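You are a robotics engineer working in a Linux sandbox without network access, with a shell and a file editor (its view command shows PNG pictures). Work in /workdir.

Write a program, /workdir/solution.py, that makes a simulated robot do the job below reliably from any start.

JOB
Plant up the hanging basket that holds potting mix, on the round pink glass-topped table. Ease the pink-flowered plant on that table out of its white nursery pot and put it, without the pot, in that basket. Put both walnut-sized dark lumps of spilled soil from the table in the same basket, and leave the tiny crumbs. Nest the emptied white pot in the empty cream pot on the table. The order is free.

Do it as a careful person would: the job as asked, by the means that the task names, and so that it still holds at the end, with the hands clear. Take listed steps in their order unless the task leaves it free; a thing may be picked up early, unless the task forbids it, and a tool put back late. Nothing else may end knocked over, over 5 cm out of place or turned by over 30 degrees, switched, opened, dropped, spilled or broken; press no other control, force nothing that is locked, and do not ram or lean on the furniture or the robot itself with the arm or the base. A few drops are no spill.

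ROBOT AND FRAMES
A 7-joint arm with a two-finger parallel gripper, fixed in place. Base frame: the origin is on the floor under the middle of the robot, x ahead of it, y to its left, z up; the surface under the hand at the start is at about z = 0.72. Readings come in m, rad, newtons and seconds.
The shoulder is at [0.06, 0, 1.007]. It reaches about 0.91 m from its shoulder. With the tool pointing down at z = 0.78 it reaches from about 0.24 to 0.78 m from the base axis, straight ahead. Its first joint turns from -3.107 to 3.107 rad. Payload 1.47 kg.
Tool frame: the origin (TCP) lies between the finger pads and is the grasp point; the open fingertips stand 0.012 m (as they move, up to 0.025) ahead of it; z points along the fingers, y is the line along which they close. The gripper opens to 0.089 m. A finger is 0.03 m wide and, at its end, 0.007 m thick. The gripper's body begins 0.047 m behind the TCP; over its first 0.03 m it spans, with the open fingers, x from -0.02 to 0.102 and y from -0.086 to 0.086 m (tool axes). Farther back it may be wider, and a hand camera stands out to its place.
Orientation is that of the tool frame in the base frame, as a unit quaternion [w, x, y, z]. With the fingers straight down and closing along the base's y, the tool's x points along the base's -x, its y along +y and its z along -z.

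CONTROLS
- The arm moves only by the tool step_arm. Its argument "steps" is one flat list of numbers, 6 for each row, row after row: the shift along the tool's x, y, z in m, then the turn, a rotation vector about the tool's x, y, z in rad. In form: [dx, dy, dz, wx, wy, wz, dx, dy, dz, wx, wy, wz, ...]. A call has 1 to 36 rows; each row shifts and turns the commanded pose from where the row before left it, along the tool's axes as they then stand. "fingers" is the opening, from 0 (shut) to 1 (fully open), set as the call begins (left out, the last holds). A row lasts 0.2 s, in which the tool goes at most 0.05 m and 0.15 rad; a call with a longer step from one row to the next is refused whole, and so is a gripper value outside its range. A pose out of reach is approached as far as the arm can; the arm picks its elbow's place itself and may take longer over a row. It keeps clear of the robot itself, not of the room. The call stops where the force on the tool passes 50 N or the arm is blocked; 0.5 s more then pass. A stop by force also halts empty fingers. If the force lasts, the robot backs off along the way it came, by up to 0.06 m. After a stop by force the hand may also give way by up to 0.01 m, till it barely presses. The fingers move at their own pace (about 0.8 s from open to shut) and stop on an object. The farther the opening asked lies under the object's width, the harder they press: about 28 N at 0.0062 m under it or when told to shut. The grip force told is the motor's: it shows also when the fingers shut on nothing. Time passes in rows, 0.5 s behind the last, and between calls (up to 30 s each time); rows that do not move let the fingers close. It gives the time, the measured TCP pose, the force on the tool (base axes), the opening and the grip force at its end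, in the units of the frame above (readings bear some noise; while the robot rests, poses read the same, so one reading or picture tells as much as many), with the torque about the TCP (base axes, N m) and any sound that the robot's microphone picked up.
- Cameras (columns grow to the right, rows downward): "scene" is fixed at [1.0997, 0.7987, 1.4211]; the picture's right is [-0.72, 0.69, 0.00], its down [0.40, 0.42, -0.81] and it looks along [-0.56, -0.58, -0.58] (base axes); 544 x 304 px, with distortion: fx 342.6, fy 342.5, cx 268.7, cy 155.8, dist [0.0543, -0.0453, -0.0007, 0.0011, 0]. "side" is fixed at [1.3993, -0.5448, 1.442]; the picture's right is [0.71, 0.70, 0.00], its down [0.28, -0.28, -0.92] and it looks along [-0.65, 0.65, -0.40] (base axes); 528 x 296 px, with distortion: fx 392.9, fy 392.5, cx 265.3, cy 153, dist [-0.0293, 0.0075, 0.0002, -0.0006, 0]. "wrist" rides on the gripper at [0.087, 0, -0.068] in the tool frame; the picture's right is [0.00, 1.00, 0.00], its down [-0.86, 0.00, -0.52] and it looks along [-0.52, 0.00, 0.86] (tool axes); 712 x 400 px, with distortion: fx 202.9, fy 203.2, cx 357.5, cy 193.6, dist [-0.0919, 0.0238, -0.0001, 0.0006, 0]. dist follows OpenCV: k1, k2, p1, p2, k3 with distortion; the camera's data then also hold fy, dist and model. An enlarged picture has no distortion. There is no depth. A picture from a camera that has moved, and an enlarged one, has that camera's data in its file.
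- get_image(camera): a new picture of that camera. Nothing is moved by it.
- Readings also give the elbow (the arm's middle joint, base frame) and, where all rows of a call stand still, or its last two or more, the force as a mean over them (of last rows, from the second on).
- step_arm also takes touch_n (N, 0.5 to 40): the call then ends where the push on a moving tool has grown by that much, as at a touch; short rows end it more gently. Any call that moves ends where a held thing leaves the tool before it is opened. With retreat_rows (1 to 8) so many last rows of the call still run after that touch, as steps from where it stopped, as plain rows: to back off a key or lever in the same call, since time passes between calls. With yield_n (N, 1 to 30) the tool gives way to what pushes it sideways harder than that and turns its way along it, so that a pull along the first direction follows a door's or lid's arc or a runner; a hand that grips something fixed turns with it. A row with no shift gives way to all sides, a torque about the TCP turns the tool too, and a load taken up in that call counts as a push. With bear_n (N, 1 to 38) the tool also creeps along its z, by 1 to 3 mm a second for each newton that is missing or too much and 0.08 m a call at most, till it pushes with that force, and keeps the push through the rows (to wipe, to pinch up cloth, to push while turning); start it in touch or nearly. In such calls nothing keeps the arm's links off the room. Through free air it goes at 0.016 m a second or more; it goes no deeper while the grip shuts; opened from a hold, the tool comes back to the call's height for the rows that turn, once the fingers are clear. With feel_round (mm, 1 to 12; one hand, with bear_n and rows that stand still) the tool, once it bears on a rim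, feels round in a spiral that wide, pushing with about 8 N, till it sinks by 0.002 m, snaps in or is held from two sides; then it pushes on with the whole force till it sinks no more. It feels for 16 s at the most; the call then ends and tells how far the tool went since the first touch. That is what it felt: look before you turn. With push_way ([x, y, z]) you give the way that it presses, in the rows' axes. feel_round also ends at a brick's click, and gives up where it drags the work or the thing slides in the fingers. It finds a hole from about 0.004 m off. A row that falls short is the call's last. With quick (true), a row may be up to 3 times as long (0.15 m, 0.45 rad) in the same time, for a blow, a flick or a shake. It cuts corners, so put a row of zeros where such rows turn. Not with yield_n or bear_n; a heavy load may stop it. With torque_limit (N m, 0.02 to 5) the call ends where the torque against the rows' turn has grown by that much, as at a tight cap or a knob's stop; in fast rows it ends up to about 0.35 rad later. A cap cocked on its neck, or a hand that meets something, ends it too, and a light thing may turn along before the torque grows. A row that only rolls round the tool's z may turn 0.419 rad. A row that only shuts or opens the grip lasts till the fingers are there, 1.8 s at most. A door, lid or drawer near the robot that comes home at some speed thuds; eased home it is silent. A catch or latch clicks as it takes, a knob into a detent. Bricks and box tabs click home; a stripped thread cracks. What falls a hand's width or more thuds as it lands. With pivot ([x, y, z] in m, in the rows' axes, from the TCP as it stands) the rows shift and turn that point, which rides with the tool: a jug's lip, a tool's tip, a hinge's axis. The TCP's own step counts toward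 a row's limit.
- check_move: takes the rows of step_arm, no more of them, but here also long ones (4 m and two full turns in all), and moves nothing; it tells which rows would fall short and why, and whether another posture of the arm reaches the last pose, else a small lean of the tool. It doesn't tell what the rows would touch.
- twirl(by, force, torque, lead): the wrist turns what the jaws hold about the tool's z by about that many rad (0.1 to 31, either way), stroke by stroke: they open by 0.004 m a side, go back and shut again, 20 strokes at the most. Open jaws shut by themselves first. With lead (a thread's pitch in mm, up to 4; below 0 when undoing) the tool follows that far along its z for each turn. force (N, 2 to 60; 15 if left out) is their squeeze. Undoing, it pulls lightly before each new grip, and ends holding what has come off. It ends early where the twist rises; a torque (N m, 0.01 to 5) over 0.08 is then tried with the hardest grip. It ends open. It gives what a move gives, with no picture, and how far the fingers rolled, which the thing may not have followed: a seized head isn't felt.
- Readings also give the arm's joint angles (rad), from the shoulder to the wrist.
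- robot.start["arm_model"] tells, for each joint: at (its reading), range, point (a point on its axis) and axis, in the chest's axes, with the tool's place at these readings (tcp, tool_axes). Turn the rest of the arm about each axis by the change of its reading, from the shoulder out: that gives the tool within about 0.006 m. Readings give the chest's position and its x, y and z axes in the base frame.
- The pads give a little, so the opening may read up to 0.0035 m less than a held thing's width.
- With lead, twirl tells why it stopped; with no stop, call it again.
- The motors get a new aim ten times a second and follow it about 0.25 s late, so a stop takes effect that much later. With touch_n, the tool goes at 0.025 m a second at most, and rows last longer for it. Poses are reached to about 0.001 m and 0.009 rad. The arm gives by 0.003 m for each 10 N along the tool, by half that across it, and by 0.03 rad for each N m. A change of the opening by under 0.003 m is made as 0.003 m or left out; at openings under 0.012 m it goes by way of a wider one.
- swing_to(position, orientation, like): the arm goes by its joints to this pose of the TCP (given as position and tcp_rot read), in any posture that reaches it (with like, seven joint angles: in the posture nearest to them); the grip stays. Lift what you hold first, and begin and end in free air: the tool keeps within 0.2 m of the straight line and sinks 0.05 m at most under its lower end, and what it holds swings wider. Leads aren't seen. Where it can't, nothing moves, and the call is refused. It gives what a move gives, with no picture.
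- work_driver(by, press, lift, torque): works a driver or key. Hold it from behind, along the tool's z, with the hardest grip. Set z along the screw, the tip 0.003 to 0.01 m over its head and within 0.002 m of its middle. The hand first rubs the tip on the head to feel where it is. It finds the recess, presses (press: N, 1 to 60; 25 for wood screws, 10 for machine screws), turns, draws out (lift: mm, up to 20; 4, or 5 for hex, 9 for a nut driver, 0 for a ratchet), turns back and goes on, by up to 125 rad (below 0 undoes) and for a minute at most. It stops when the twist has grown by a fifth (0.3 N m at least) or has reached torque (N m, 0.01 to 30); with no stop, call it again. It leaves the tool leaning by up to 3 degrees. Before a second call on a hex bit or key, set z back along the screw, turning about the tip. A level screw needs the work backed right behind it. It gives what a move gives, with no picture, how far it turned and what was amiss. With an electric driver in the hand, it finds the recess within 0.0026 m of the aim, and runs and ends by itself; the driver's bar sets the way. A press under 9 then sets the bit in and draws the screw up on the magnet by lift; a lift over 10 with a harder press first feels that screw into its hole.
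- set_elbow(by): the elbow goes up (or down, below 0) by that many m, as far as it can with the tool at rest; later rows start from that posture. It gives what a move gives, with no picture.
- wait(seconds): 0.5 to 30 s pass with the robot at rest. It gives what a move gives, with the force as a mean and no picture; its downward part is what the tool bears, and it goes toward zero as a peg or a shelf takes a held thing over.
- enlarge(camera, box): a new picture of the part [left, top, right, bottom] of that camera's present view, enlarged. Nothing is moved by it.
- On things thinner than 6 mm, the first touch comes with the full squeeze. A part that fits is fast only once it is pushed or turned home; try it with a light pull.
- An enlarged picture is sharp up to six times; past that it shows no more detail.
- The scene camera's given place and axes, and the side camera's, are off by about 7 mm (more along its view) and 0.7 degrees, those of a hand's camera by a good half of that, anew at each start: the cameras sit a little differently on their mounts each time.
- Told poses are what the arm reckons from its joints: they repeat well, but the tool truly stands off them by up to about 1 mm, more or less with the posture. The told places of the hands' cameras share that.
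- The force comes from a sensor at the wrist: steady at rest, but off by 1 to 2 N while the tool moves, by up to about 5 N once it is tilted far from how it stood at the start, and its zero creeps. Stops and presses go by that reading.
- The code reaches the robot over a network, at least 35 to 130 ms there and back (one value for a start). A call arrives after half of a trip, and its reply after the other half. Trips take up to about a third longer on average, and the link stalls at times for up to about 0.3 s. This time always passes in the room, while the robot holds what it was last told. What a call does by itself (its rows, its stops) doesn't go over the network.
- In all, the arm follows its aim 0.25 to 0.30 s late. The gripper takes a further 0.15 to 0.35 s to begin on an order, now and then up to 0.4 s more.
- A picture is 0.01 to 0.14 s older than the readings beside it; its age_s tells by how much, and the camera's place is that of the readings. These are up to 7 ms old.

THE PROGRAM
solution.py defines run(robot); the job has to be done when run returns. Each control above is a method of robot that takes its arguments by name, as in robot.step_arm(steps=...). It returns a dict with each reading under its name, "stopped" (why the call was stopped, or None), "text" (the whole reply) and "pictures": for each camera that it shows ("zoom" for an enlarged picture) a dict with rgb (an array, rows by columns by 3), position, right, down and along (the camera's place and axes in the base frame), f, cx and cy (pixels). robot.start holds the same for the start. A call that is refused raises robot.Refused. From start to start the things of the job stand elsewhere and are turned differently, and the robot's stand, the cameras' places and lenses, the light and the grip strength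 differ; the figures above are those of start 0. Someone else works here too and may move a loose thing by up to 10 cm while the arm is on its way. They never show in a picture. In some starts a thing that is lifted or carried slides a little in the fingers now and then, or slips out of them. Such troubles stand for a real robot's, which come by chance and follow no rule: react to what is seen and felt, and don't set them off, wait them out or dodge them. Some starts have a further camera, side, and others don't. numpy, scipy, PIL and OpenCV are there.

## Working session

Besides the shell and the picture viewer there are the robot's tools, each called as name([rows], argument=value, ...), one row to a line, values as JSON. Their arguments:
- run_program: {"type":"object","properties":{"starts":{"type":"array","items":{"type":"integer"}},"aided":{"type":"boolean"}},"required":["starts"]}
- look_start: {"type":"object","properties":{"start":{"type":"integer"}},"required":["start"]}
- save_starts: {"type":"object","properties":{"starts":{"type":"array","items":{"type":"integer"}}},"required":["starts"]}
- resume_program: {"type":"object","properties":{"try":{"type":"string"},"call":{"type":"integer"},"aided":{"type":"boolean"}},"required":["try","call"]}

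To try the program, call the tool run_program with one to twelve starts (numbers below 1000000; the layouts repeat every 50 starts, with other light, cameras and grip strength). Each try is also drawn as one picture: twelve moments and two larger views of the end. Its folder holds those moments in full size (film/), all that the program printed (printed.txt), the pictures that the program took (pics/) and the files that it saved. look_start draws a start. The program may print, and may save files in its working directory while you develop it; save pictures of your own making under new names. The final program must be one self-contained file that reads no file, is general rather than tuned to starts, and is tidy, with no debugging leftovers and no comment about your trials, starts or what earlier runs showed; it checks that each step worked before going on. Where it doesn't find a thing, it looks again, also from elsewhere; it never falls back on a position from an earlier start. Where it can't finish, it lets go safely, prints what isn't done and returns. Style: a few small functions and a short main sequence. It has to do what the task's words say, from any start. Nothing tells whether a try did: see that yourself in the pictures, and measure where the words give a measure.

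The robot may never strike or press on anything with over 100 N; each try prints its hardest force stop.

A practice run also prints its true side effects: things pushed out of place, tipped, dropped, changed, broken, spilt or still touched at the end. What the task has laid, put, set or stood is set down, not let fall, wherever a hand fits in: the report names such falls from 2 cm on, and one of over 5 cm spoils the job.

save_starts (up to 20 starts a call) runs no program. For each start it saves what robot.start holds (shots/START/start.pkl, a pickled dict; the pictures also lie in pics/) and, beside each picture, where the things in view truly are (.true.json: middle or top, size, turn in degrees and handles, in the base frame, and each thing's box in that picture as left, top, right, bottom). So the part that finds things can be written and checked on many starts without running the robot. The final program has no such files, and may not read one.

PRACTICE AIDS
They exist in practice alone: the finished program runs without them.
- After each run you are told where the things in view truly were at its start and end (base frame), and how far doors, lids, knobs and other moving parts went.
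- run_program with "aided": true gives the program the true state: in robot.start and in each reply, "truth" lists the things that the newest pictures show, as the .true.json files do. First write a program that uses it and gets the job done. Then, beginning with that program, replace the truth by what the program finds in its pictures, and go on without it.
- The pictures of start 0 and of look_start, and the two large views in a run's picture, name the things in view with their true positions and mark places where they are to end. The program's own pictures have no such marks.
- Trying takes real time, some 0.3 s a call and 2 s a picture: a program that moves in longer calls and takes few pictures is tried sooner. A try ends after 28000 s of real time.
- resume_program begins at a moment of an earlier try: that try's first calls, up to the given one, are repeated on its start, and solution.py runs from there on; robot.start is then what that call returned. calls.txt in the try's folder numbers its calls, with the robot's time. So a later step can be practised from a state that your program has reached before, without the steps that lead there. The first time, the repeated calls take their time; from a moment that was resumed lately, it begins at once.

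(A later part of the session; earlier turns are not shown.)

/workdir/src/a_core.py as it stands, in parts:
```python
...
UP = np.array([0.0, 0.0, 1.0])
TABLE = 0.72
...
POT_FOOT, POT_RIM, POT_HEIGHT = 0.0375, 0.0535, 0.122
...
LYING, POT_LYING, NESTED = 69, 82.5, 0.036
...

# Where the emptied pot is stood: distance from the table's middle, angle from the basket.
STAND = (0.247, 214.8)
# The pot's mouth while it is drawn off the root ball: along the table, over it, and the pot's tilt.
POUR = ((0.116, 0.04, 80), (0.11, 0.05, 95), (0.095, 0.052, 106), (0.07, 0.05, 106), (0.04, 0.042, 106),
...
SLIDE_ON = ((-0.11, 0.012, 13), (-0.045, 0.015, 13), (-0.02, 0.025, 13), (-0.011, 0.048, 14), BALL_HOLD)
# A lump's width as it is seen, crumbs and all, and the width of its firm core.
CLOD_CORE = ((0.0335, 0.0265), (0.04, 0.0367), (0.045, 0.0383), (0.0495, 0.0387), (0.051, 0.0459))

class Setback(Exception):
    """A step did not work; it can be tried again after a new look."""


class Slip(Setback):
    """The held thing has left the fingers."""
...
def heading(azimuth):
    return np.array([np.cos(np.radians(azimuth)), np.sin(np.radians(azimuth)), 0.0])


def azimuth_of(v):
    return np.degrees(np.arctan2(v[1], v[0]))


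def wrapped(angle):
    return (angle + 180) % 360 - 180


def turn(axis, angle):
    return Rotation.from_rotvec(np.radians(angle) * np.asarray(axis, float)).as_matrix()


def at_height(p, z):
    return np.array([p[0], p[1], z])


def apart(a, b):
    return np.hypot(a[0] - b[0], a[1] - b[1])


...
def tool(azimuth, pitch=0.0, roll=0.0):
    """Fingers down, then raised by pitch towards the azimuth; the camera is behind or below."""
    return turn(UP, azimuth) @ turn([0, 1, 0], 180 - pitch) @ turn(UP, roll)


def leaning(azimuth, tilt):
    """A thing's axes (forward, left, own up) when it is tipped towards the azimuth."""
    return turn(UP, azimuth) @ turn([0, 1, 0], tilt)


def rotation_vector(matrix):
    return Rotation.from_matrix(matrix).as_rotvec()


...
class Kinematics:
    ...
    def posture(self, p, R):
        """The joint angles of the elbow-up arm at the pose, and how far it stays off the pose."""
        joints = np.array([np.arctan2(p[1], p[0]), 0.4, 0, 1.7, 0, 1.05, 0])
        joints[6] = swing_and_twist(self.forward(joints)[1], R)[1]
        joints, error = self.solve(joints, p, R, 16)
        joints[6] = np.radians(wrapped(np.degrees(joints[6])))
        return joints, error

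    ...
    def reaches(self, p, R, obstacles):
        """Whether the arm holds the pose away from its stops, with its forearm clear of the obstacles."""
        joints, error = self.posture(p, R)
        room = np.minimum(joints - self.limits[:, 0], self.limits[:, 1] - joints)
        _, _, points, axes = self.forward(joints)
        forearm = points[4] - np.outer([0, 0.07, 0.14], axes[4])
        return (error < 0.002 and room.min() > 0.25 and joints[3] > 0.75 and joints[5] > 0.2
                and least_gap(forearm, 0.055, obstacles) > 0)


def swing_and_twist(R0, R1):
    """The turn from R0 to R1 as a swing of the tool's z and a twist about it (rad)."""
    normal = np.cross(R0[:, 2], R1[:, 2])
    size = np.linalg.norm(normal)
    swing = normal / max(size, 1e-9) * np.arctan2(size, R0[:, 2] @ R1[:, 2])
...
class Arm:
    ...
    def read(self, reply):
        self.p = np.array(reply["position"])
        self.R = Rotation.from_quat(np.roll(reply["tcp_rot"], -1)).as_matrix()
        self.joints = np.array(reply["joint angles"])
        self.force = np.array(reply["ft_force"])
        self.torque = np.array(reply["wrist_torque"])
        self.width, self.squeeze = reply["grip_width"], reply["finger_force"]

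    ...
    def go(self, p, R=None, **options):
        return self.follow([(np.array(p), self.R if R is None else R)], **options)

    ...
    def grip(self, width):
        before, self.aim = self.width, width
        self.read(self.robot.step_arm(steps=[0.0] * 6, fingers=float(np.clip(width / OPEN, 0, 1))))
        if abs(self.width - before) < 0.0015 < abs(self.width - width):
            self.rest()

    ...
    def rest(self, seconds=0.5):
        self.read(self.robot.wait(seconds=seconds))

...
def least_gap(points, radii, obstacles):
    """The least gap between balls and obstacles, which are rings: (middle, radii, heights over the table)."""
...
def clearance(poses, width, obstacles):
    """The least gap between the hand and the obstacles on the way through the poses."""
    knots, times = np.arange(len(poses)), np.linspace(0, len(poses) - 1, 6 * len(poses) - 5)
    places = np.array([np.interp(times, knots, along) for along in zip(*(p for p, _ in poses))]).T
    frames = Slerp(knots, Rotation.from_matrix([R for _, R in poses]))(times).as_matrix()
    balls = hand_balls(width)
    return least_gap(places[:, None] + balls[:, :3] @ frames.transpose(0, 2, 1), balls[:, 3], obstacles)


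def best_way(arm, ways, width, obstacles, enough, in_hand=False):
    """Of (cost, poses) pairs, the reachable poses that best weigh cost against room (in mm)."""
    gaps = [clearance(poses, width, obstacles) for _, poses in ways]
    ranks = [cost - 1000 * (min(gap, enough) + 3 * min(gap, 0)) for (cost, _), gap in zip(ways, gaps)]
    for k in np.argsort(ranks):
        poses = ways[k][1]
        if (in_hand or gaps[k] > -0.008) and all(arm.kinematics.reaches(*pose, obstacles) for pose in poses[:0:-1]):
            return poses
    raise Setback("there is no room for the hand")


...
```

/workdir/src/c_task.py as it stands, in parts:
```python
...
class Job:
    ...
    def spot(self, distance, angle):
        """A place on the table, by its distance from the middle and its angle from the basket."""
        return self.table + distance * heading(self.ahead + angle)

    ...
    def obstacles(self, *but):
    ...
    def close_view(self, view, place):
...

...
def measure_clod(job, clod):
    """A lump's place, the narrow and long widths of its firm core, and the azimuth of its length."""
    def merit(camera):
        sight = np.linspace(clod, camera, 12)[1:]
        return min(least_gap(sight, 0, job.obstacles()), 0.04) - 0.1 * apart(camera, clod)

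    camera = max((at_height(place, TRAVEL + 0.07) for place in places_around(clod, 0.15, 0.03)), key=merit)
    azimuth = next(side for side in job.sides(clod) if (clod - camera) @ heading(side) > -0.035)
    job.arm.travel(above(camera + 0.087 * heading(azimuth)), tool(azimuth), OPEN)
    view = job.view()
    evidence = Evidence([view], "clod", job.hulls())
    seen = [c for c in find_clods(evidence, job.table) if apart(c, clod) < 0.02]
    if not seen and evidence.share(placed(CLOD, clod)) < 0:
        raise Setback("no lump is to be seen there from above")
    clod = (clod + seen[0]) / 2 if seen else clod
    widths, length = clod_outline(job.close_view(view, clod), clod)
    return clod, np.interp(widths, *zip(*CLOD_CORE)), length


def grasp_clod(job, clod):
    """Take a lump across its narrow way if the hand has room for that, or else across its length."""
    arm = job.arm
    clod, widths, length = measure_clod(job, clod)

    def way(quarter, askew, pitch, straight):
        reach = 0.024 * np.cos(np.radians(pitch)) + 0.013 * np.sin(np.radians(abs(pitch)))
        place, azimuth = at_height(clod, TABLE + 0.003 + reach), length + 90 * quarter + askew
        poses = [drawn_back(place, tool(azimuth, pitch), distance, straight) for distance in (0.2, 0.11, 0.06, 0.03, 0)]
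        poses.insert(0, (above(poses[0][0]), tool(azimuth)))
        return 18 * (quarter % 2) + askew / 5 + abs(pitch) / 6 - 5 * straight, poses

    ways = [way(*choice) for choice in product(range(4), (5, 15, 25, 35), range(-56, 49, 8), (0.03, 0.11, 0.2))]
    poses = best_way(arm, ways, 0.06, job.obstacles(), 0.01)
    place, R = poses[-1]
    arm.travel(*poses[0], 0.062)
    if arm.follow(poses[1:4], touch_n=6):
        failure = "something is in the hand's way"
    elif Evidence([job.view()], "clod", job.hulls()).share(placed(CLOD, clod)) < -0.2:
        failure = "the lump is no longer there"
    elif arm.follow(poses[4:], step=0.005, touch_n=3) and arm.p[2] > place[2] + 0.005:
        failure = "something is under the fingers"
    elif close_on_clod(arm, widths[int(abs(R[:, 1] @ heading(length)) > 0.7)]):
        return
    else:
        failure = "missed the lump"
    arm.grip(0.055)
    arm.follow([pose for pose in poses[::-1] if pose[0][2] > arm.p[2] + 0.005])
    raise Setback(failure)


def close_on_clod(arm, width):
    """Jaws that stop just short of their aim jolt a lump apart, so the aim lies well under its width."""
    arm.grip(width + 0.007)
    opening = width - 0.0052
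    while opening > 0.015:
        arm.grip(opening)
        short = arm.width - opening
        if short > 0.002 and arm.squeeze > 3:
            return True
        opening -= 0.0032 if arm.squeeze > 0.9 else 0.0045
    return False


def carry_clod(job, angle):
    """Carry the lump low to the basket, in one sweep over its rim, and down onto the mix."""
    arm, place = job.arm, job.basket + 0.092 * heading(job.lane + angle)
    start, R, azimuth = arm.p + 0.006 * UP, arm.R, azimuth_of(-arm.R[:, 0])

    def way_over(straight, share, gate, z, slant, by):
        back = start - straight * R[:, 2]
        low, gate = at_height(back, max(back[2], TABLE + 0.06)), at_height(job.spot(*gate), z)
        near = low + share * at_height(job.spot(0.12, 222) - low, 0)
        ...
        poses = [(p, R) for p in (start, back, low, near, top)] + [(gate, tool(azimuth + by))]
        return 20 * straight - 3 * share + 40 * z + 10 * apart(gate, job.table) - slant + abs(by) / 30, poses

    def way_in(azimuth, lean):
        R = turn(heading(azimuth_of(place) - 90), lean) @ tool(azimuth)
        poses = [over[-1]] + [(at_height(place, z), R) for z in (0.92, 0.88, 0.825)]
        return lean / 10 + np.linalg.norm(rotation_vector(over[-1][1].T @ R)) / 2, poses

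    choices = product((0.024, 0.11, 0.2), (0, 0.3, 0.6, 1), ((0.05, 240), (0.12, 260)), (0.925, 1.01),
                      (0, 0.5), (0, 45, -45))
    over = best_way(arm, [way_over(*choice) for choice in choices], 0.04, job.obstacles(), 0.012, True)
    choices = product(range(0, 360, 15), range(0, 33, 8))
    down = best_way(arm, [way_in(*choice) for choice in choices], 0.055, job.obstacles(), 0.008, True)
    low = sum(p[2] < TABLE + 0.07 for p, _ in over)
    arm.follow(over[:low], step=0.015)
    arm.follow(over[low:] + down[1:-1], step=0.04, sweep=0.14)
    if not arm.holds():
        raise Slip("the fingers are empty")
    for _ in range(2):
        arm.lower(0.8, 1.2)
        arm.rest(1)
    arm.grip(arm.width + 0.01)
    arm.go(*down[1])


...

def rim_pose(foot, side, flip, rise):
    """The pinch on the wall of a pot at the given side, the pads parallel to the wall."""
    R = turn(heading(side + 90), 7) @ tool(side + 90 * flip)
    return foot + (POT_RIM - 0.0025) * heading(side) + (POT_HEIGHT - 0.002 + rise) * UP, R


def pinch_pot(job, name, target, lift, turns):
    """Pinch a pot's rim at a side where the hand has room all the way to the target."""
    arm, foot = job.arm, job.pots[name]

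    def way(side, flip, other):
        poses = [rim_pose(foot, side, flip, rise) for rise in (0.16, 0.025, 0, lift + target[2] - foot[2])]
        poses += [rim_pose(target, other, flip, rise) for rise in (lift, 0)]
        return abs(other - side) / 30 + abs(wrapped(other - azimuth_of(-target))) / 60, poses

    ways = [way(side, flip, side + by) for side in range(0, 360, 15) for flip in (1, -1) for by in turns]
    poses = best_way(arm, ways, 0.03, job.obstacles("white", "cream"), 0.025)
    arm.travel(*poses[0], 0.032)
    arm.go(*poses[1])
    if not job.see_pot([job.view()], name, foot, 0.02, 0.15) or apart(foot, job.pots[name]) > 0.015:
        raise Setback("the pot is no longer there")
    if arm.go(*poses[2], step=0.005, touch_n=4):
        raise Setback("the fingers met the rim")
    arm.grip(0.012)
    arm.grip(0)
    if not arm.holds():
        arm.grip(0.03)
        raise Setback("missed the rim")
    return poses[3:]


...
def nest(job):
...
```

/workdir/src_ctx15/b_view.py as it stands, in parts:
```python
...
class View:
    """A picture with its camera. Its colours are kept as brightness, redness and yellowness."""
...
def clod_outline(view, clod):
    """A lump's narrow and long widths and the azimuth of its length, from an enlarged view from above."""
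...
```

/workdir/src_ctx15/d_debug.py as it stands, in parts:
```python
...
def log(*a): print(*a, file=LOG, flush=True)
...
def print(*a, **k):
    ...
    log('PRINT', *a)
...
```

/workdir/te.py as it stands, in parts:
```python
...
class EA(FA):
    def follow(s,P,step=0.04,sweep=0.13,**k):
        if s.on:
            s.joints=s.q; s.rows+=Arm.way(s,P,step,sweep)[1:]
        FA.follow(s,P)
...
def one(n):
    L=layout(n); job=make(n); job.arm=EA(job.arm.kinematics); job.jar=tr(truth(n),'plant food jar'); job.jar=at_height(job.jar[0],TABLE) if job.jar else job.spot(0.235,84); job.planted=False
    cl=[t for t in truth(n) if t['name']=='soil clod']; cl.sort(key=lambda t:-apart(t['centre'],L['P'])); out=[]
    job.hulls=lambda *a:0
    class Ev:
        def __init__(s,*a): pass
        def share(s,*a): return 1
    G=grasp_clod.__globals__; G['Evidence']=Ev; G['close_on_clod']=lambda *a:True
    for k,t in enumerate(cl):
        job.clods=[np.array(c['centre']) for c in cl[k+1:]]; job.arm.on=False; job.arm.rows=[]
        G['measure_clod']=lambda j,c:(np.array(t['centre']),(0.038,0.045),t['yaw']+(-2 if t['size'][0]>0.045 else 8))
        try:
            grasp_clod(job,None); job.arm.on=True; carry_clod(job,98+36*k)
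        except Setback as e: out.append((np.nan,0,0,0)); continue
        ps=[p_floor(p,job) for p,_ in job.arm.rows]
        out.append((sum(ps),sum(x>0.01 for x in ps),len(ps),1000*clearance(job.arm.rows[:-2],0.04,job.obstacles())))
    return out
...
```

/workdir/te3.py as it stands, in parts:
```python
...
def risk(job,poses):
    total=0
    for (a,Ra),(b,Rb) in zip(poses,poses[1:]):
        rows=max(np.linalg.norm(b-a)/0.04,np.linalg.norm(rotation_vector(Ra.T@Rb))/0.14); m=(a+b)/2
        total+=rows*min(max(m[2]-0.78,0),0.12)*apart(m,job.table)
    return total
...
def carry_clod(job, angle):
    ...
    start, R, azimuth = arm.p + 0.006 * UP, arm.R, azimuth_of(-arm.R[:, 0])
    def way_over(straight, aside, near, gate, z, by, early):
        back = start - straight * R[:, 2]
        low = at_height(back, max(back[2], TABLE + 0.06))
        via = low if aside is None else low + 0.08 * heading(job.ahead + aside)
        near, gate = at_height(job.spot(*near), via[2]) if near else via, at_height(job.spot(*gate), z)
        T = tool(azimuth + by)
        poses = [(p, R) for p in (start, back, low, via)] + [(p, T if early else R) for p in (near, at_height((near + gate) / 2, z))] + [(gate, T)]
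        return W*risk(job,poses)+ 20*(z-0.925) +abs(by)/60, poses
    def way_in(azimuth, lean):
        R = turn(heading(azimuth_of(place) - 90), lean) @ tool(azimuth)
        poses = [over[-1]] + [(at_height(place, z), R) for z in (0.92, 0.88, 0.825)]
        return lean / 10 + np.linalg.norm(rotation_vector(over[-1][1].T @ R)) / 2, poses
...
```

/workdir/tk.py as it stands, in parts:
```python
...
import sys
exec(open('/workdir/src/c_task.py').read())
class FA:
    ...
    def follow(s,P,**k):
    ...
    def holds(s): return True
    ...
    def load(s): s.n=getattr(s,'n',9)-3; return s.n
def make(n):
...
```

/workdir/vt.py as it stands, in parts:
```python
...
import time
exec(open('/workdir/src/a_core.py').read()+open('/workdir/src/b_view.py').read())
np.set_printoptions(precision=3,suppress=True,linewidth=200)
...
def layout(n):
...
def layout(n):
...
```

View /workdir/o_map.png

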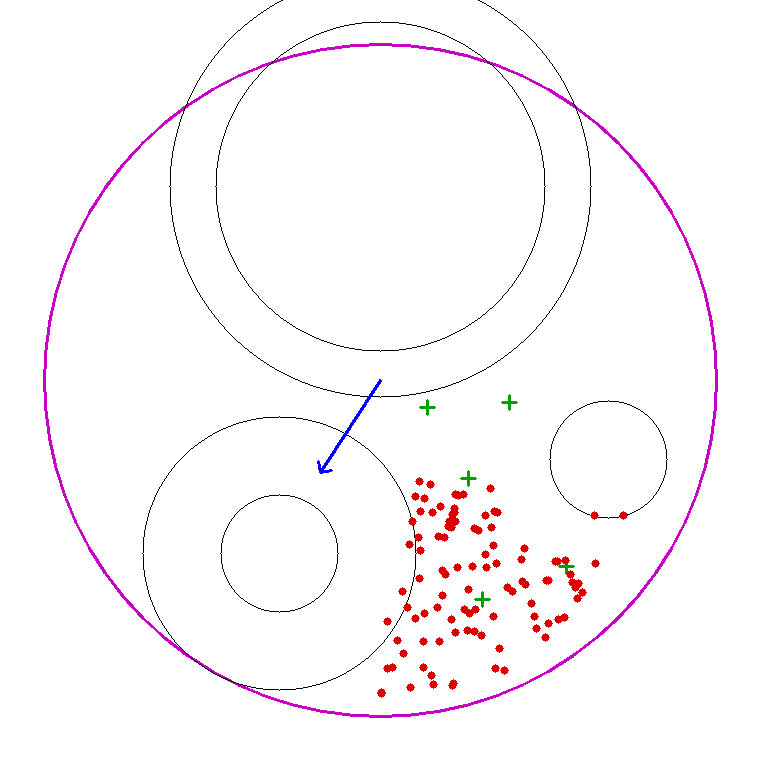

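```bash
cd /workdir; python3 - <<'E'
s=open('te3.py').read()
a=s.index('    def way_over'); b=s.index('    def way_in')
s=s[:a]+'''    def way_over(straight, via, near, gate, z, by, early):
        back = start - straight * R[:, 2]
        low = at_height(back, max(back[2], TABLE + 0.06))
        via = at_height(job.spot(*via), TABLE + 0.075) if via else low
        near, gate = at_height(job.spot(*near), via[2]) if near else via, at_height(job.spot(*gate), z)
        T = tool(azimuth + by)
        poses = [(p, R) for p in (start, back, low)] + [(via, T if early == 2 else R)] + [(p, T if early else R) for p in (near, at_height((near + gate) / 2, z))] + [(gate, T)]
        return W*risk(job,poses)+ 20*(z-0.925) +abs(by)/60, poses
'''+s[b:]
s=s.replace("min(max(m[2]-0.78,0),0.12)*apart(m,job.table)","min(max(m[2]-0.78,0),0.1)*apart(m,job.table)**2*6")
open('te3.py','w').write(s)
E
time python3 te3.py 2 "((0.024,0.11,0.2),(None,(0.21,215),(0.16,222)),(None,(0.11,230)),((0.05,240),(0.12,260)),(0.925,1.01),(0,45,-45,90,-90),(0,1,2))" 60 0.009 2>&1 | tail -12
```

```text
1.5/6 2.3/19 3.5/-1 1.2/2 1.9/6 0.8/0 0.4/3 0.6/2 0.4/-2
mean exposure 0.99 high rows 13.1 rows 26.6 gap min -2, <5: 6
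{0.024: 45, 0.11: 5}
{(0.16, 222): 11, (0.21, 215): 29, None: 10}
{None: 39, (0.11, 230): 11}
{(0.05, 240): 40, (0.12, 260): 10}
{0.925: 50}
{-45: 8, 0: 36, 90: 1, 45: 5}
{2: 25, 1: 10, 0: 15}
real	0m55.011s
user	1m44.484s
sys	0m0.152s
```

```bash
cd /workdir; python3 - <<'E'
p='src/c_task.py'; s=open(p).read()
a=s.index('def carry_clod(job, angle):'); b=s.index('    def way_in(azimuth, lean):')
s=s[:a]+'''def exposure(job, poses):
    """How long, and how near the table's edge, a carried thing hangs high over the glass."""
    return sum(max(np.linalg.norm(b - a), 0.3 * np.linalg.norm(rotation_vector(Ra.T @ Rb)))
               * np.clip((a[2] + b[2]) / 2 - 0.78, 0, 0.1) * apart((a + b) / 2, job.table) ** 2
               for (a, Ra), (b, Rb) in zip(poses, poses[1:]))


def carry_clod(job, angle):
    """Carry the lump low to the table's middle, in one sweep over the basket's rim, and down onto the mix."""
    arm, place = job.arm, job.basket + 0.092 * heading(job.lane + angle)
    start, R, azimuth = arm.p + 0.006 * UP, arm.R, azimuth_of(-arm.R[:, 0])

    def way_over(straight, stops, gate, z, by, turned_at):
        back = start - straight * R[:, 2]
        places = [start, back, at_height(back, max(back[2], TABLE + 0.06))]
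        places += [job.spot(*stop) + 0.075 * UP for stop in stops]
        places += [at_height((places[-1] + job.spot(*gate)) / 2, z), at_height(job.spot(*gate), z)]
        turned_at = max(len(places) - turned_at, 3)
        poses = [(p, R if k < turned_at else tool(azimuth + by)) for k, p in enumerate(places)]
        return 9000 * exposure(job, poses) + 20 * z + abs(by) / 60, poses

'''+s[b:]
a=s.index('    choices = product((0.024, 0.11, 0.2), (0, 0.3'); b=s.index('    if not arm.holds():\n        raise Slip("the fingers are empty")\n    for _ in range(2):')
s=s[:a]+'''    choices = product((0.024, 0.11, 0.2), LOW_WAYS, GATES, (0.925, 1.01), range(-90, 91, 45), (1, 3, 4))
    over = best_way(arm, [way_over(*choice) for choice in choices], 0.04, job.obstacles(), 0.009, True)
    choices = product(range(0, 360, 15), range(0, 33, 8))
    down = best_way(arm, [way_in(*choice) for choice in choices], 0.055, job.obstacles(), 0.008, True)
    arm.follow(over[:-2], step=0.02)
    arm.follow(over[-2:] + down[1:-1], step=0.048, sweep=0.145)
'''+s[b:]
s=s.replace('''def rim_pose(foot, side, flip, rise):
    """The pinch on the wall of a pot at the given side, the pads parallel to the wall."""
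    R = turn(heading(side + 90), 7) @ tool(side + 90 * flip)
    return foot + (POT_RIM - 0.0025) * heading(side) + (POT_HEIGHT - 0.002 + rise) * UP, R
''','''def rim_pose(foot, side, flip, lean, rise):
    """The pinch on the wall of a pot at the given side, the pads parallel to the wall and leaning along it."""
    R = turn(heading(side + 90), 7) @ tool(side + 90 * flip, -lean)
    slant = 0.011 * np.sin(np.radians(lean)) * heading(side + 90 * flip)
    return foot + slant + (POT_RIM - 0.0025) * heading(side) + (POT_HEIGHT - 0.002 + rise) * UP, R
''')
a=s.index('    def way(side, flip, other):'); b=s.index('    poses = best_way(arm, ways, 0.03, job.obstacles("white", "cream"), 0.025)')
s=s[:a]+'''    def way(side, flip, lean, by):
        poses = [rim_pose(foot, side, flip, lean, rise) for rise in (0.16, 0.025, 0, lift + target[2] - foot[2])]
        poses += [rim_pose(target, side + by, flip, lean, rise) for rise in (lift, 0)]
        return lean + abs(by) / 30 + abs(wrapped(side + by - azimuth_of(-target))) / 60, poses

    ways = [way(*choice) for choice in product(range(0, 360, 15), (1, -1), (0, 20, 35), turns)]
'''+s[b:]
open(p,'w').write(s)
p='src/a_core.py'; s=open(p).read()
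s=s.replace('''# Where the emptied pot is stood: distance from the table's middle, angle from the basket.
STAND = (0.247, 214.8)
''','''# Places on the table are given by their distance from its middle and their angle from the basket.
# Where the emptied pot is stood; the ways between plant and cream pot; the places before the basket's rim.
STAND = (0.247, 214.8)
LOW_WAYS = ([], [(0.21, 215)], [(0.16, 222)], [(0.11, 230)], [(0.21, 215), (0.11, 230)], [(0.16, 222), (0.11, 230)])
GATES = ((0.05, 240), (0.12, 260))
''')
open(p,'w').write(s)
E
sed -i 's/def follow(s,P,step=0.04,sweep=0.13,\*\*k)/def follow(s,P,step=0.04,sweep=0.13,**k)/' te.py; python3 te.py 1 | tail -2
cat > tn.py <<'E'
from tk import *
import collections
G=nest.__globals__
def one(n):
    L=layout(n); out=[]
    for d,a in [(0,0)]+[(d,a) for d in (0.05,0.1) for a in range(0,360,45)]:
        job=make(n); job.jar=job.spot(0.235,84); job.planted=False; C=L['C']+d*heading(a+job.ahead)
        if apart(C,job.table)>0.275 or apart(C,job.basket)<0.235: continue
        job.pots=dict(white=L['P'],cream=C); home=None; leans=[]
        def tried(name,target,lift,turns):
            try: P=pinch_pot(job,name,target,lift,turns); return '%d'%round(np.degrees(np.arcsin(abs(P[0][1][2,0]))))
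            except Setback: return 'X'
        if not (apart(C, job.spot(*STAND)) > 0.125 and apart(C, job.spot(0.1, 180)) > 0.17):
            home=C; leans.append('m'+tried('cream',job.spot(0.22,251),0.006,(0,))); job.pots['cream']=C=job.spot(0.22,251)
        job.pots['white']=job.spot(*STAND); job.plant=(job.spot(0.25,183)+0.03*UP,leaning(job.ahead+8,LYING))
        leans.append(tried('white',C+NESTED*UP,0.105,(0,30,-30,60,-60)))
        if home is not None:
            job.pots=dict(white=C+NESTED*UP); job.plant=(job.basket+0.09*heading(job.lane)+0.06*UP,np.eye(3)); leans.append(tried('white',home+NESTED*UP,0.006,(0,)))
        out.append('%d@%d:%s'%(d*100,a,','.join(leans)))
    return ' '.join(out)
if __name__=='__main__':
    from multiprocessing import Pool
    ns=list({tuple(np.round(layout(n)['T'][:2],2)):n for n in range(50)}.values())
    for n,r in zip(ns,Pool(2).map(one,ns)): print(n,r)
E
time python3 tn.py
```

```text
0.6/10 1.7/6 3.6/-12 1.0/8 1.0/20 2.2/19 0.6/11 0.4/4 1.1/11 0.7/3 1.3/7 1.0/9 0.4/5 0.9/10 0.6/11 0.7/7 2.5/-1 0.7/10 1.1/7 0.6/8 0.5/8 1.1/1 0.6/9 0.4/2 0.6/8 1.0/2 0.7/22 1.0/14 1.4/16 0.6/12 0.7/8 3.7/5 0.8/6 1.5/6 0.7/13 1.3/10 0.8/10 2.1/6 1.3/11 0.7/8 1.0/18 0.5/7 0.9/13 1.0/8 0.8/8 0.7/6 1.0/8 0.6/9 0.6/11 0.8/0 0.5/7 1.1/11 1.4/14 0.6/10 1.2/9 0.8/7 1.1/8 0.4/3 1.6/10 0.4/1 0.9/8 0.6/8 1.3/8 2.3/9 1.1/19 1.3/12 1.2/18 0.6/5 0.8/15 0.6/11 0.9/9 1.3/9 1.3/9 1.2/11 4.2/-4 0.5/7 1.0/11 0.7/8 0.7/5 0.5/8 0.8/19 0.7/6 0.4/7 0.4/3 0.8/8 0.7/9 0.8/7 0.8/7 1.1/9 0.5/2 0.7/14 0.6/11 0.5/9 0.5/-2 1.8/10 0.6/6 0.8/18 0.9/9 0.8/8 1.2/7
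mean exposure 1.00 high rows 13.6 rows 27.1 gap min -13, <5: 14
46 0@0:0 5@0:0 5@45:0 5@90:m0,0,0 5@135:m0,0,0 5@180:m0,0,0 5@225:0 5@270:0 5@315:0 10@0:0 10@90:m0,0,0 10@135:m0,0,0 10@180:m0,0,0
35 0@0:0 5@0:0 5@45:0 5@90:m0,0,0 5@135:m0,0,0 5@180:m0,0,0 5@225:0 5@270:0 5@315:0 10@0:0 10@90:m0,0,0 10@135:m0,0,0 10@180:m0,0,0
40 0@0:0 5@0:0 5@45:0 5@90:m0,0,0 5@135:m0,0,0 5@180:m0,0,0 5@225:0 5@270:0 5@315:0 10@0:0 10@90:m0,0,0 10@135:m0,0,0 10@180:m0,0,0
49 0@0:0 5@0:0 5@45:0 5@90:m0,0,0 5@135:m0,0,0 5@180:m0,0,0 5@225:0 5@270:0 5@315:0 10@0:0 10@90:m0,0,0 10@135:m0,0,0 10@180:m0,0,0
48 0@0:0 5@0:0 5@45:0 5@90:m0,0,0 5@135:m0,0,0 5@180:m0,0,0 5@225:0 5@270:0 5@315:0 10@0:0 10@90:m0,0,0 10@135:m0,0,0 10@180:m0,0,0
41 0@0:0 5@0:0 5@45:0 5@90:m0,0,0 5@135:m0,0,0 5@180:m0,0,0 5@225:0 5@270:0 5@315:0 10@0:0 10@90:m0,0,0 10@135:m0,0,0 10@180:m0,0,0
37 0@0:0 5@0:0 5@45:0 5@90:m0,0,0 5@135:m0,0,0 5@180:m0,0,0 5@225:0 5@270:0 5@315:0 10@0:20 10@90:m0,0,0 10@135:m0,0,0 10@180:m0,0,0
real	0m42.302s
user	1m12.266s
sys	0m0.235s
```

```bash
cd /workdir; cat > te4.py <<'E'
from te import *
G=grasp_clod.__globals__; bw=best_way
def bw2(arm,ways,width,obs,*a):
    P=bw(arm,ways,width,obs,*a)
    if sys._getframe(1).f_code.co_name=='carry_clod' and len(P)>4:
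        gs=np.array([clearance(w[1],width,obs) for w in ways]); cs=np.array([w[0] for w in ways]); k=[w[1] is P for w in ways].index(True)
        print('  cost %.0f gap %.0f | min cost %.0f | best gap %.0f, cheapest with >=min(best,9)-1: %.0f'%(cs[k],1000*gs[k],cs.min(),1000*gs.max(),cs[gs>=min(gs.max(),0.009)-0.001].min()),'legs',[int(1000*clearance(P[i:i+2],width,obs)) for i in range(len(P)-1)], 'pitch %.0f'%np.degrees(np.arccos(-P[0][1][2,2])))
    return P
G['best_way']=bw2
for n in map(int,sys.argv[1:]): print(n,np.round(one(n),1).tolist())
E
python3 te4.py 1 8 10 12 24 29 37 44
```

```text
  cost 26 gap 11 | min cost 20 | best gap 33, cheapest with >=min(best,9)-1: 22 legs [32, 36, 19, 11, 25] pitch nan
  cost 23 gap 10 | min cost 20 | best gap 15, cheapest with >=min(best,9)-1: 22 legs [15, 21, 18, 9, 26] pitch 32
1 [[3.6, 52.0, 81.0, -12.5], [1.0, 14.0, 31.0, 8.0]]
  cost 25 gap 8 | min cost 20 | best gap 19, cheapest with >=min(best,9)-1: 24 legs [19, 18, 18, 8, 27] pitch 0
  cost 21 gap 10 | min cost 20 | best gap 10, cheapest with >=min(best,9)-1: 21 legs [10, 31, 23, 29] pitch 16
8 [[2.5, 51.0, 82.0, -1.5], [0.7, 10.0, 20.0, 10.5]]
  cost 20 gap 11 | min cost 20 | best gap 12, cheapest with >=min(best,9)-1: 20 legs [10, 10, 11, 36] pitch 32
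  cost 24 gap 8 | min cost 20 | best gap 8, cheapest with >=min(best,9)-1: 24 legs [7, 14, 7, 13, 26] pitch 40
10 [[0.5, 7.0, 17.0, 8.9], [1.1, 19.0, 30.0, 1.8]]
  cost 22 gap 9 | min cost 20 | best gap 40, cheapest with >=min(best,9)-1: 21 legs [39, 40, 18, 8, 10, 38] pitch nan
  cost 24 gap 8 | min cost 20 | best gap 9, cheapest with >=min(best,9)-1: 24 legs [9, 8, 8, 13, 25] pitch 48
12 [[0.6, 11.0, 24.0, 8.9], [1.0, 19.0, 32.0, 2.5]]
  cost 21 gap 11 | min cost 20 | best gap 14, cheapest with >=min(best,9)-1: 21 legs [13, 21, 11, 36] pitch 32
  cost 21 gap -0 | min cost 20 | best gap 0, cheapest with >=min(best,9)-1: 21 legs [0, 0, 0, 3, 6, 29] pitch 48
24 [[0.6, 7.0, 17.0, 11.0], [0.8, 17.0, 39.0, -0.2]]
  cost 24 gap 11 | min cost 20 | best gap 14, cheapest with >=min(best,9)-1: 24 legs [14, 16, 10, 19, 36] pitch 8
  cost 20 gap 1 | min cost 20 | best gap 1, cheapest with >=min(best,9)-1: 20 legs [1, 6, 6, 5, 29] pitch 24
29 [[1.6, 19.0, 30.0, 10.7], [0.4, 5.0, 17.0, 1.1]]
  cost 27 gap 13 | min cost 20 | best gap 13, cheapest with >=min(best,9)-1: 25 legs [14, 13, 13, 19, 36] pitch nan
  cost 21 gap 8 | min cost 20 | best gap 11, cheapest with >=min(best,9)-1: 21 legs [10, 13, 8, 8, 29] pitch 8
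37 [[4.2, 54.0, 82.0, -4.9], [0.5, 6.0, 18.0, 7.7]]
  cost 24 gap 10 | min cost 20 | best gap 12, cheapest with >=min(best,9)-1: 23 legs [11, 9, 9, 11, 21] pitch 48
  cost 21 gap 3 | min cost 20 | best gap 3, cheapest with >=min(best,9)-1: 21 legs [2, 2, 2, 5, 5, 29] pitch 24
44 [[1.1, 13.0, 29.0, 9.8], [0.5, 13.0, 28.0, 2.3]]/workdir/te4.py:7: RuntimeWarning: invalid value encountered in arccos
  print('  cost %.0f gap %.0f | min cost %.0f | best gap %.0f, cheapest with >=min(best,9)-1: %.0f'%(cs[k],1000*gs[k],cs.min(),1000*gs.max(),cs[gs>=min(gs.max(),0.009)-0.001].min()),'legs',[int(1000*clearance(P[i:i+2],width,obs)) for i in range(len(P)-1)], 'pitch %.0f'%np.degrees(np.arccos(-P[0][1][2,2])))
```

```bash
cd /workdir; python3 - <<'E'
p='src/a_core.py'; s=open(p).read()
s=s.replace('''                and least_gap(forearm, 0.055, obstacles) > 0)
''','''                and least_gap(forearm, 0.055, obstacles) > 0)

    def passes(self, poses, obstacles):
        """Whether the arm gets from the first pose through the others, with no roll across the wrist's stop."""
        return (all(self.reaches(*pose, obstacles) for pose in poses[:0:-1])
                and np.abs(np.diff([self.posture(*pose)[0][6] for pose in poses])).max() < np.pi)
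''')
s=s.replace('''        poses = ways[k][1]
        if (in_hand or gaps[k] > -0.008) and all(arm.kinematics.reaches(*pose, obstacles) for pose in poses[:0:-1]):
            return poses
''','''        if (in_hand or gaps[k] > -0.008) and arm.kinematics.passes(ways[k][1], obstacles):
            return ways[k][1]
''')
s=s.replace("6 * len(poses) - 5)","10 * len(poses) - 9)")
open(p,'w').write(s)
E
time python3 te.py 1 | tail -2;  python3 tn.py | grep -c X
```

```text
0.6/10 1.7/6 2.9/25 1.2/14 1.0/20 2.2/19 0.6/11 0.4/4 1.1/11 1.1/6 0.8/6 0.9/13 0.4/5 0.9/10 0.6/11 1.1/12 1.9/17 0.7/10 0.8/7 0.6/8 0.5/8 1.1/1 0.6/9 0.4/1 0.5/7 1.0/2 0.7/22 1.0/14 1.4/16 0.6/12 0.7/8 4.1/7 1.5/8 1.1/5 0.7/13 1.3/10 0.8/10 2.1/6 1.3/11 0.6/11 1.0/19 0.5/7 0.9/13 1.0/8 0.8/8 0.7/6 1.0/8 0.6/9 0.6/11 0.8/0 0.5/7 1.1/11 1.4/14 1.2/11 1.1/8 0.8/19 1.1/8 0.4/3 1.6/10 0.4/1 0.9/8 0.6/8 1.3/8 2.3/9 1.1/19 1.3/12 1.2/18 0.6/5 0.8/15 0.6/11 0.9/9 1.3/8 1.3/9 1.2/11 2.8/11 0.5/7 1.0/11 0.7/8 0.7/5 0.5/8 0.8/19 0.7/6 0.4/7 0.4/3 1.0/14 0.7/9 0.8/7 0.8/7 1.1/9 0.5/2 0.7/14 0.6/11 0.5/9 0.5/-2 0.8/10 0.6/6 0.8/18 0.9/9 0.8/8 1.4/13
mean exposure 0.97 high rows 12.6 rows 25.2 gap min -2, <5: 10
0
real	2m17.739s
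user	4m4.574s
sys	0m0.247s
```

```bash
cd /workdir; cat > src/p15.py <<'E'

def probe(robot):
    arm = Arm(robot); out = []; p, R = arm.p, arm.R
    for by in (12, 20, 28, 36, 12, 6, 0, 12):
        arm.grip(0.056); arm.go(p, turn(UP, by) @ R); arm.grip(0.045); a = 33.2
        arm.grip(a / 1000); t = '%d: %.1f/%.1f' % (by, arm.width * 1000, arm.squeeze); arm.rest(); robot.get_image(camera='wrist')
        c = [t for t in robot.last['truth'] if t['name'] == 'soil clod' and t['size'][0] > 0.045][0]
        out.append(t + '>%.1f/%.1f t%d rel%d |' % (arm.width * 1000, arm.squeeze, c['tilt'], wrapped(2 * (azimuth_of(arm.R[:, 0]) - c['yaw'])) / 2))
    log('PRINT', *out)
E
./b.sh a_core.py b_view.py c_task.py d_debug.py p15.py
```

```text
(no output)
```

resume_program(try="127_start84", call=48, aided=true)

```text
start 84: the program ran to its end; ended at 123 s after 48 calls; force stops 0; side effects: soil clod broken; soil clod is still touched; picture: runs/131_start84/film.png
truly, at the start (base frame, m): pink calibrachoa plant middle [0.449, 0.193, 0.776], turned -45.0 degrees; planted hanging basket middle [0.714, 0.415, 0.798], turned -35.0 degrees; soil clod middle [0.559, 0.05, 0.736], turned 139.0 degrees; soil clod middle [0.59, 0.123, 0.732], turned 10.0 degrees; pink calibrachoa nursery pot middle [0.448, 0.193, 0.781], turned -165.0 degrees; spare nursery pot middle [0.742, 0.092, 0.781], turned -45.0 degrees; pink calibrachoa shoots middle [0.454, 0.132, 0.896], turned to 0.1 degrees (shut 0.0, open -50.0); pink calibrachoa shoots middle [0.509, 0.189, 0.904], turned to 0.1 degrees (shut 0.0, open -50.0); pink calibrachoa shoots middle [0.378, 0.202, 0.874], turned to 0.2 degrees (shut 0.0, open -50.0); pink calibrachoa shoots middle [0.447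, 0.256, 0.901], turned to 0.2 degrees (shut 0.0, open -50.0)
truly, at the end (base frame, m): pink calibrachoa plant middle [0.449, 0.193, 0.776], turned -45.0 degrees; planted hanging basket middle [0.714, 0.415, 0.798], turned -35.0 degrees; soil clod middle [0.559, 0.052, 0.737], turned 134.0 degrees; soil clod middle [0.59, 0.123, 0.732], turned 10.0 degrees; pink calibrachoa nursery pot middle [0.448, 0.193, 0.781], turned -165.0 degrees; spare nursery pot middle [0.742, 0.092, 0.781], turned -45.0 degrees; pink calibrachoa shoots middle [0.454, 0.132, 0.896], turned to 0.1 degrees (shut 0.0, open -50.0); pink calibrachoa shoots middle [0.509, 0.189, 0.904], turned to 0.1 degrees (shut 0.0, open -50.0); pink calibrachoa shoots middle [0.378, 0.202, 0.874], turned to 0.2 degrees (shut 0.0, open -50.0); pink calibrachoa shoots middle [0.447, 0.256, 0.901], turned to 0.2 degrees (shut 0.0, open -50.0); basket hanger cord middle [0.533, 0.427, 0.723]; plant food jar middle [0.43, 0.428, 0.803], turned -39.0 degrees; plant label middle [0.452, 0.409, 0.89], turned 51.0 degrees; plant food jar lid middle [0.43, 0.428, 0.88], turned -39.0 degrees
truly, parts that move: pink calibrachoa shoots turns from 0 (shut) to -50 (open) degrees: 0.1 at the start, 0.1 to 0.1 on the way, 0.1 at the end; pink calibrachoa shoots turns from 0 (shut) to -50 (open) degrees: 0.1 at the start, 0.1 to 0.1 on the way, 0.1 at the end; pink calibrachoa shoots turns from 0 (shut) to -50 (open) degrees: 0.2 at the start, 0.2 to 0.2 on the way, 0.2 at the end; pink calibrachoa shoots turns from 0 (shut) to -50 (open) degrees: 0.2 at the start, 0.2 to 0.2 on the way, 0.2 at the end
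```

```bash
cd /workdir; grep "PRINT\|EXC" -A3 runs/131*/log.txt | cut -c1-600
```

```text
PRINT 12: 35.6/11.3>36.0/7.9 t2 rel11 | 20: 35.6/9.0>35.6/9.2 t1 rel21 | 28: 35.6/7.2>35.6/7.4 t1 rel29 | 36: 35.6/9.5>35.6/8.9 t1 rel34 | 12: 35.6/9.7>35.6/9.9 t3 rel10 | 6: 35.3/9.3>35.3/8.7 t4 rel6 | 0: 35.3/7.6>35.3/7.0 t5 rel3 | 12: 35.3/7.6>35.3/7.5 t4 rel16 |
```

```bash
cd /workdir; cat > tz.py <<'E'
from vt import *
import glob,re
rows=[]
for d in sorted(glob.glob('runs/11[348]*')+glob.glob('runs/12[1237]*')):
    for z in sorted(glob.glob(d+'/zoom*.pkl')):
        s=pickle.load(open(z,'rb')); t=s['truth']
        try: w,a=clod_outline(View(s['zoom']),s['clod'])
        except Setback: continue
        if t['size'][0]>0: rows.append((t['size'][0]*1000,t['size'][1]*1000,t['tilt'],w[0]*1000,w[1]*1000,wrapped(2*(a-t['yaw']))/2))
R=np.array(rows)
for k in (41,49):
    A=R[(np.abs(R[:,0]-k)<1.5)&(R[:,2]<9)]; print(k,len(A)); print(np.percentile(A[:,3:],[0,5,25,50,75,95,100],axis=0).round(1).T)
print(R[R[:,2]>=9].round(1))
E
python3 tz.py; grep -h -A14 "SEE cl.. .* t[0-9]" runs/1[12]*/log.txt | grep "SEE cl\|SEE g[0-9]" | paste -sd' ' | sed 's/SEE cl/\ncl/g; s/SEE //g'
```

```text
41 53
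[[39.7 39.8 40.4 40.7 41.  41.5 42.3]
 [43.7 44.1 44.5 45.  45.5 45.7 46.1]
 [-1.6  1.6  6.3  8.2 10.2 12.8 16.1]]
49 61
[[ 44.9  45.3  46.2  46.9  47.5  49.9  50. ]
 [ 49.9  51.6  52.4  52.8  53.3  53.9  58. ]
 [-16.4 -10.9  -4.8  -1.    2.   17.2  31.8]]
[[ 41.   39.   34.   24.3  37.1 -34.5]
 [ 41.   39.   46.   24.9  32.    0.9]
 [ 41.   39.   45.   22.9  28.7 -31.4]
 [ 41.   39.   45.   23.2  33.   14.2]
 [ 49.   40.  142.   42.9  49.3  -6.8]
 [ 49.   40.   92.   35.5  51.9  -3.6]
 [ 49.   40.  119.   38.7  53.1  -6.1]]

cl41 27x40 a-21 t34 
cl41 28x32 a24 t35 
cl41 20x33 a-8 t35 
cl41 25x40 a-13 t46 
cl41 32x45 a-22 t45 
cl41 27x38 a-11 t45 
cl41 33x42 a-46 t45 
cl49 43x49 a-7 t142 g32.4:35.6/8 
cl49 35x52 a-4 t92 g23.9:29.1/12 
cl49 39x53 a-6 t119 g29.4:32.4/9
```

```bash
cd /workdir; python3 - <<'E'
p='src/a_core.py'; s=open(p).read()
a=s.index("# A lump's width as it is seen"); b=s.index("\n\nclass Setback")
s=s[:a]+'''# A lump's narrow and long width as it is seen, loose soil and all, and that of its firm core.
NARROW_CORE = ((0.0335, 0.0395, 0.045), (0.027, 0.0362, 0.0377))
LONG_CORE = ((0.035, 0.043, 0.0465, 0.0495), (0.03, 0.0378, 0.0378, 0.0446))
'''+s[b:]
open(p,'w').write(s)
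p='src/c_task.py'; s=open(p).read()
s=s.replace('''    widths, length = clod_outline(job.close_view(view, clod), clod)
    return clod, np.interp(widths, *zip(*CLOD_CORE)), length
''','''    (narrow, long), length = clod_outline(job.close_view(view, clod), clod)
    flanks = length + np.interp(long, (0.0465, 0.0495), (2, 20))
    return clod, (np.interp(narrow, *NARROW_CORE), np.interp(long, *LONG_CORE)), flanks
''')
s=s.replace('''the narrow and long widths of its firm core, and the azimuth of its length."""''','''the narrow and long widths of its firm core, and the azimuth of its flat flanks."""''')
s=s.replace("clod, widths, length = measure_clod(job, clod)","clod, widths, flanks = measure_clod(job, clod)")
s=s.replace("length + 90 * quarter + askew","flanks + 90 * quarter + askew").replace("R[:, 1] @ heading(length)","R[:, 1] @ heading(flanks)")
s=s.replace("18 * (quarter % 2) + askew / 5 + abs(pitch) / 6","18 * (quarter % 2) + askew ** 2 / 50 + abs(pitch) / 6").replace("(5, 15, 25, 35)","(-18, -9, 0, 9, 18)")
a=s.index('def close_on_clod'); b=s.index('def exposure')
s=s[:a]+'''def close_on_clod(arm, width):
    """Close in one go: jaws that stop just short of their aim jolt a lump apart, and a deep aim crushes it."""
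    arm.grip(width + 0.008)
    opening = width - 0.0035
    while opening > 0.015:
        arm.grip(opening)
        if arm.width > opening + 0.001 and arm.squeeze > 3.5:
            return True
        opening -= 0.0032 if arm.squeeze > 0.9 else 0.0045
    return False


'''+s[b:]
open(p,'w').write(s)
s=open('te.py').read().replace("t['yaw']+(-2 if t['size'][0]>0.045 else 8)","t['yaw']+(18 if t['size'][0]>0.045 else 10)"); open('te.py','w').write(s)
E
./b.sh a_core.py b_view.py c_task.py d_debug.py; python3 te.py 2 | tail -2
```

```text
0.5/9 1.5/4 1.0/21 2.1/15 1.1/11 1.2/12 0.9/15 0.5/6 2.2/14 0.6/8 0.4/8 0.8/7 0.5/10 1.0/8 0.9/13 0.6/7 0.9/10 0.8/6 0.8/9 2.3/9 1.1/17 0.4/1 0.8/9 0.7/12 0.3/3 0.8/2 1.2/9 0.6/11 1.2/13 0.4/2 1.0/14 0.6/7 0.8/10 1.2/14 0.8/14 0.4/6 0.9/14 1.1/9 1.0/9 0.4/2 0.8/17 0.6/11 0.9/13 0.7/9 1.2/14 0.9/5 0.7/9 0.5/10 0.6/8 0.7/3
mean exposure 0.88 high rows 12.1 rows 25.7 gap min 2, <5: 7
```

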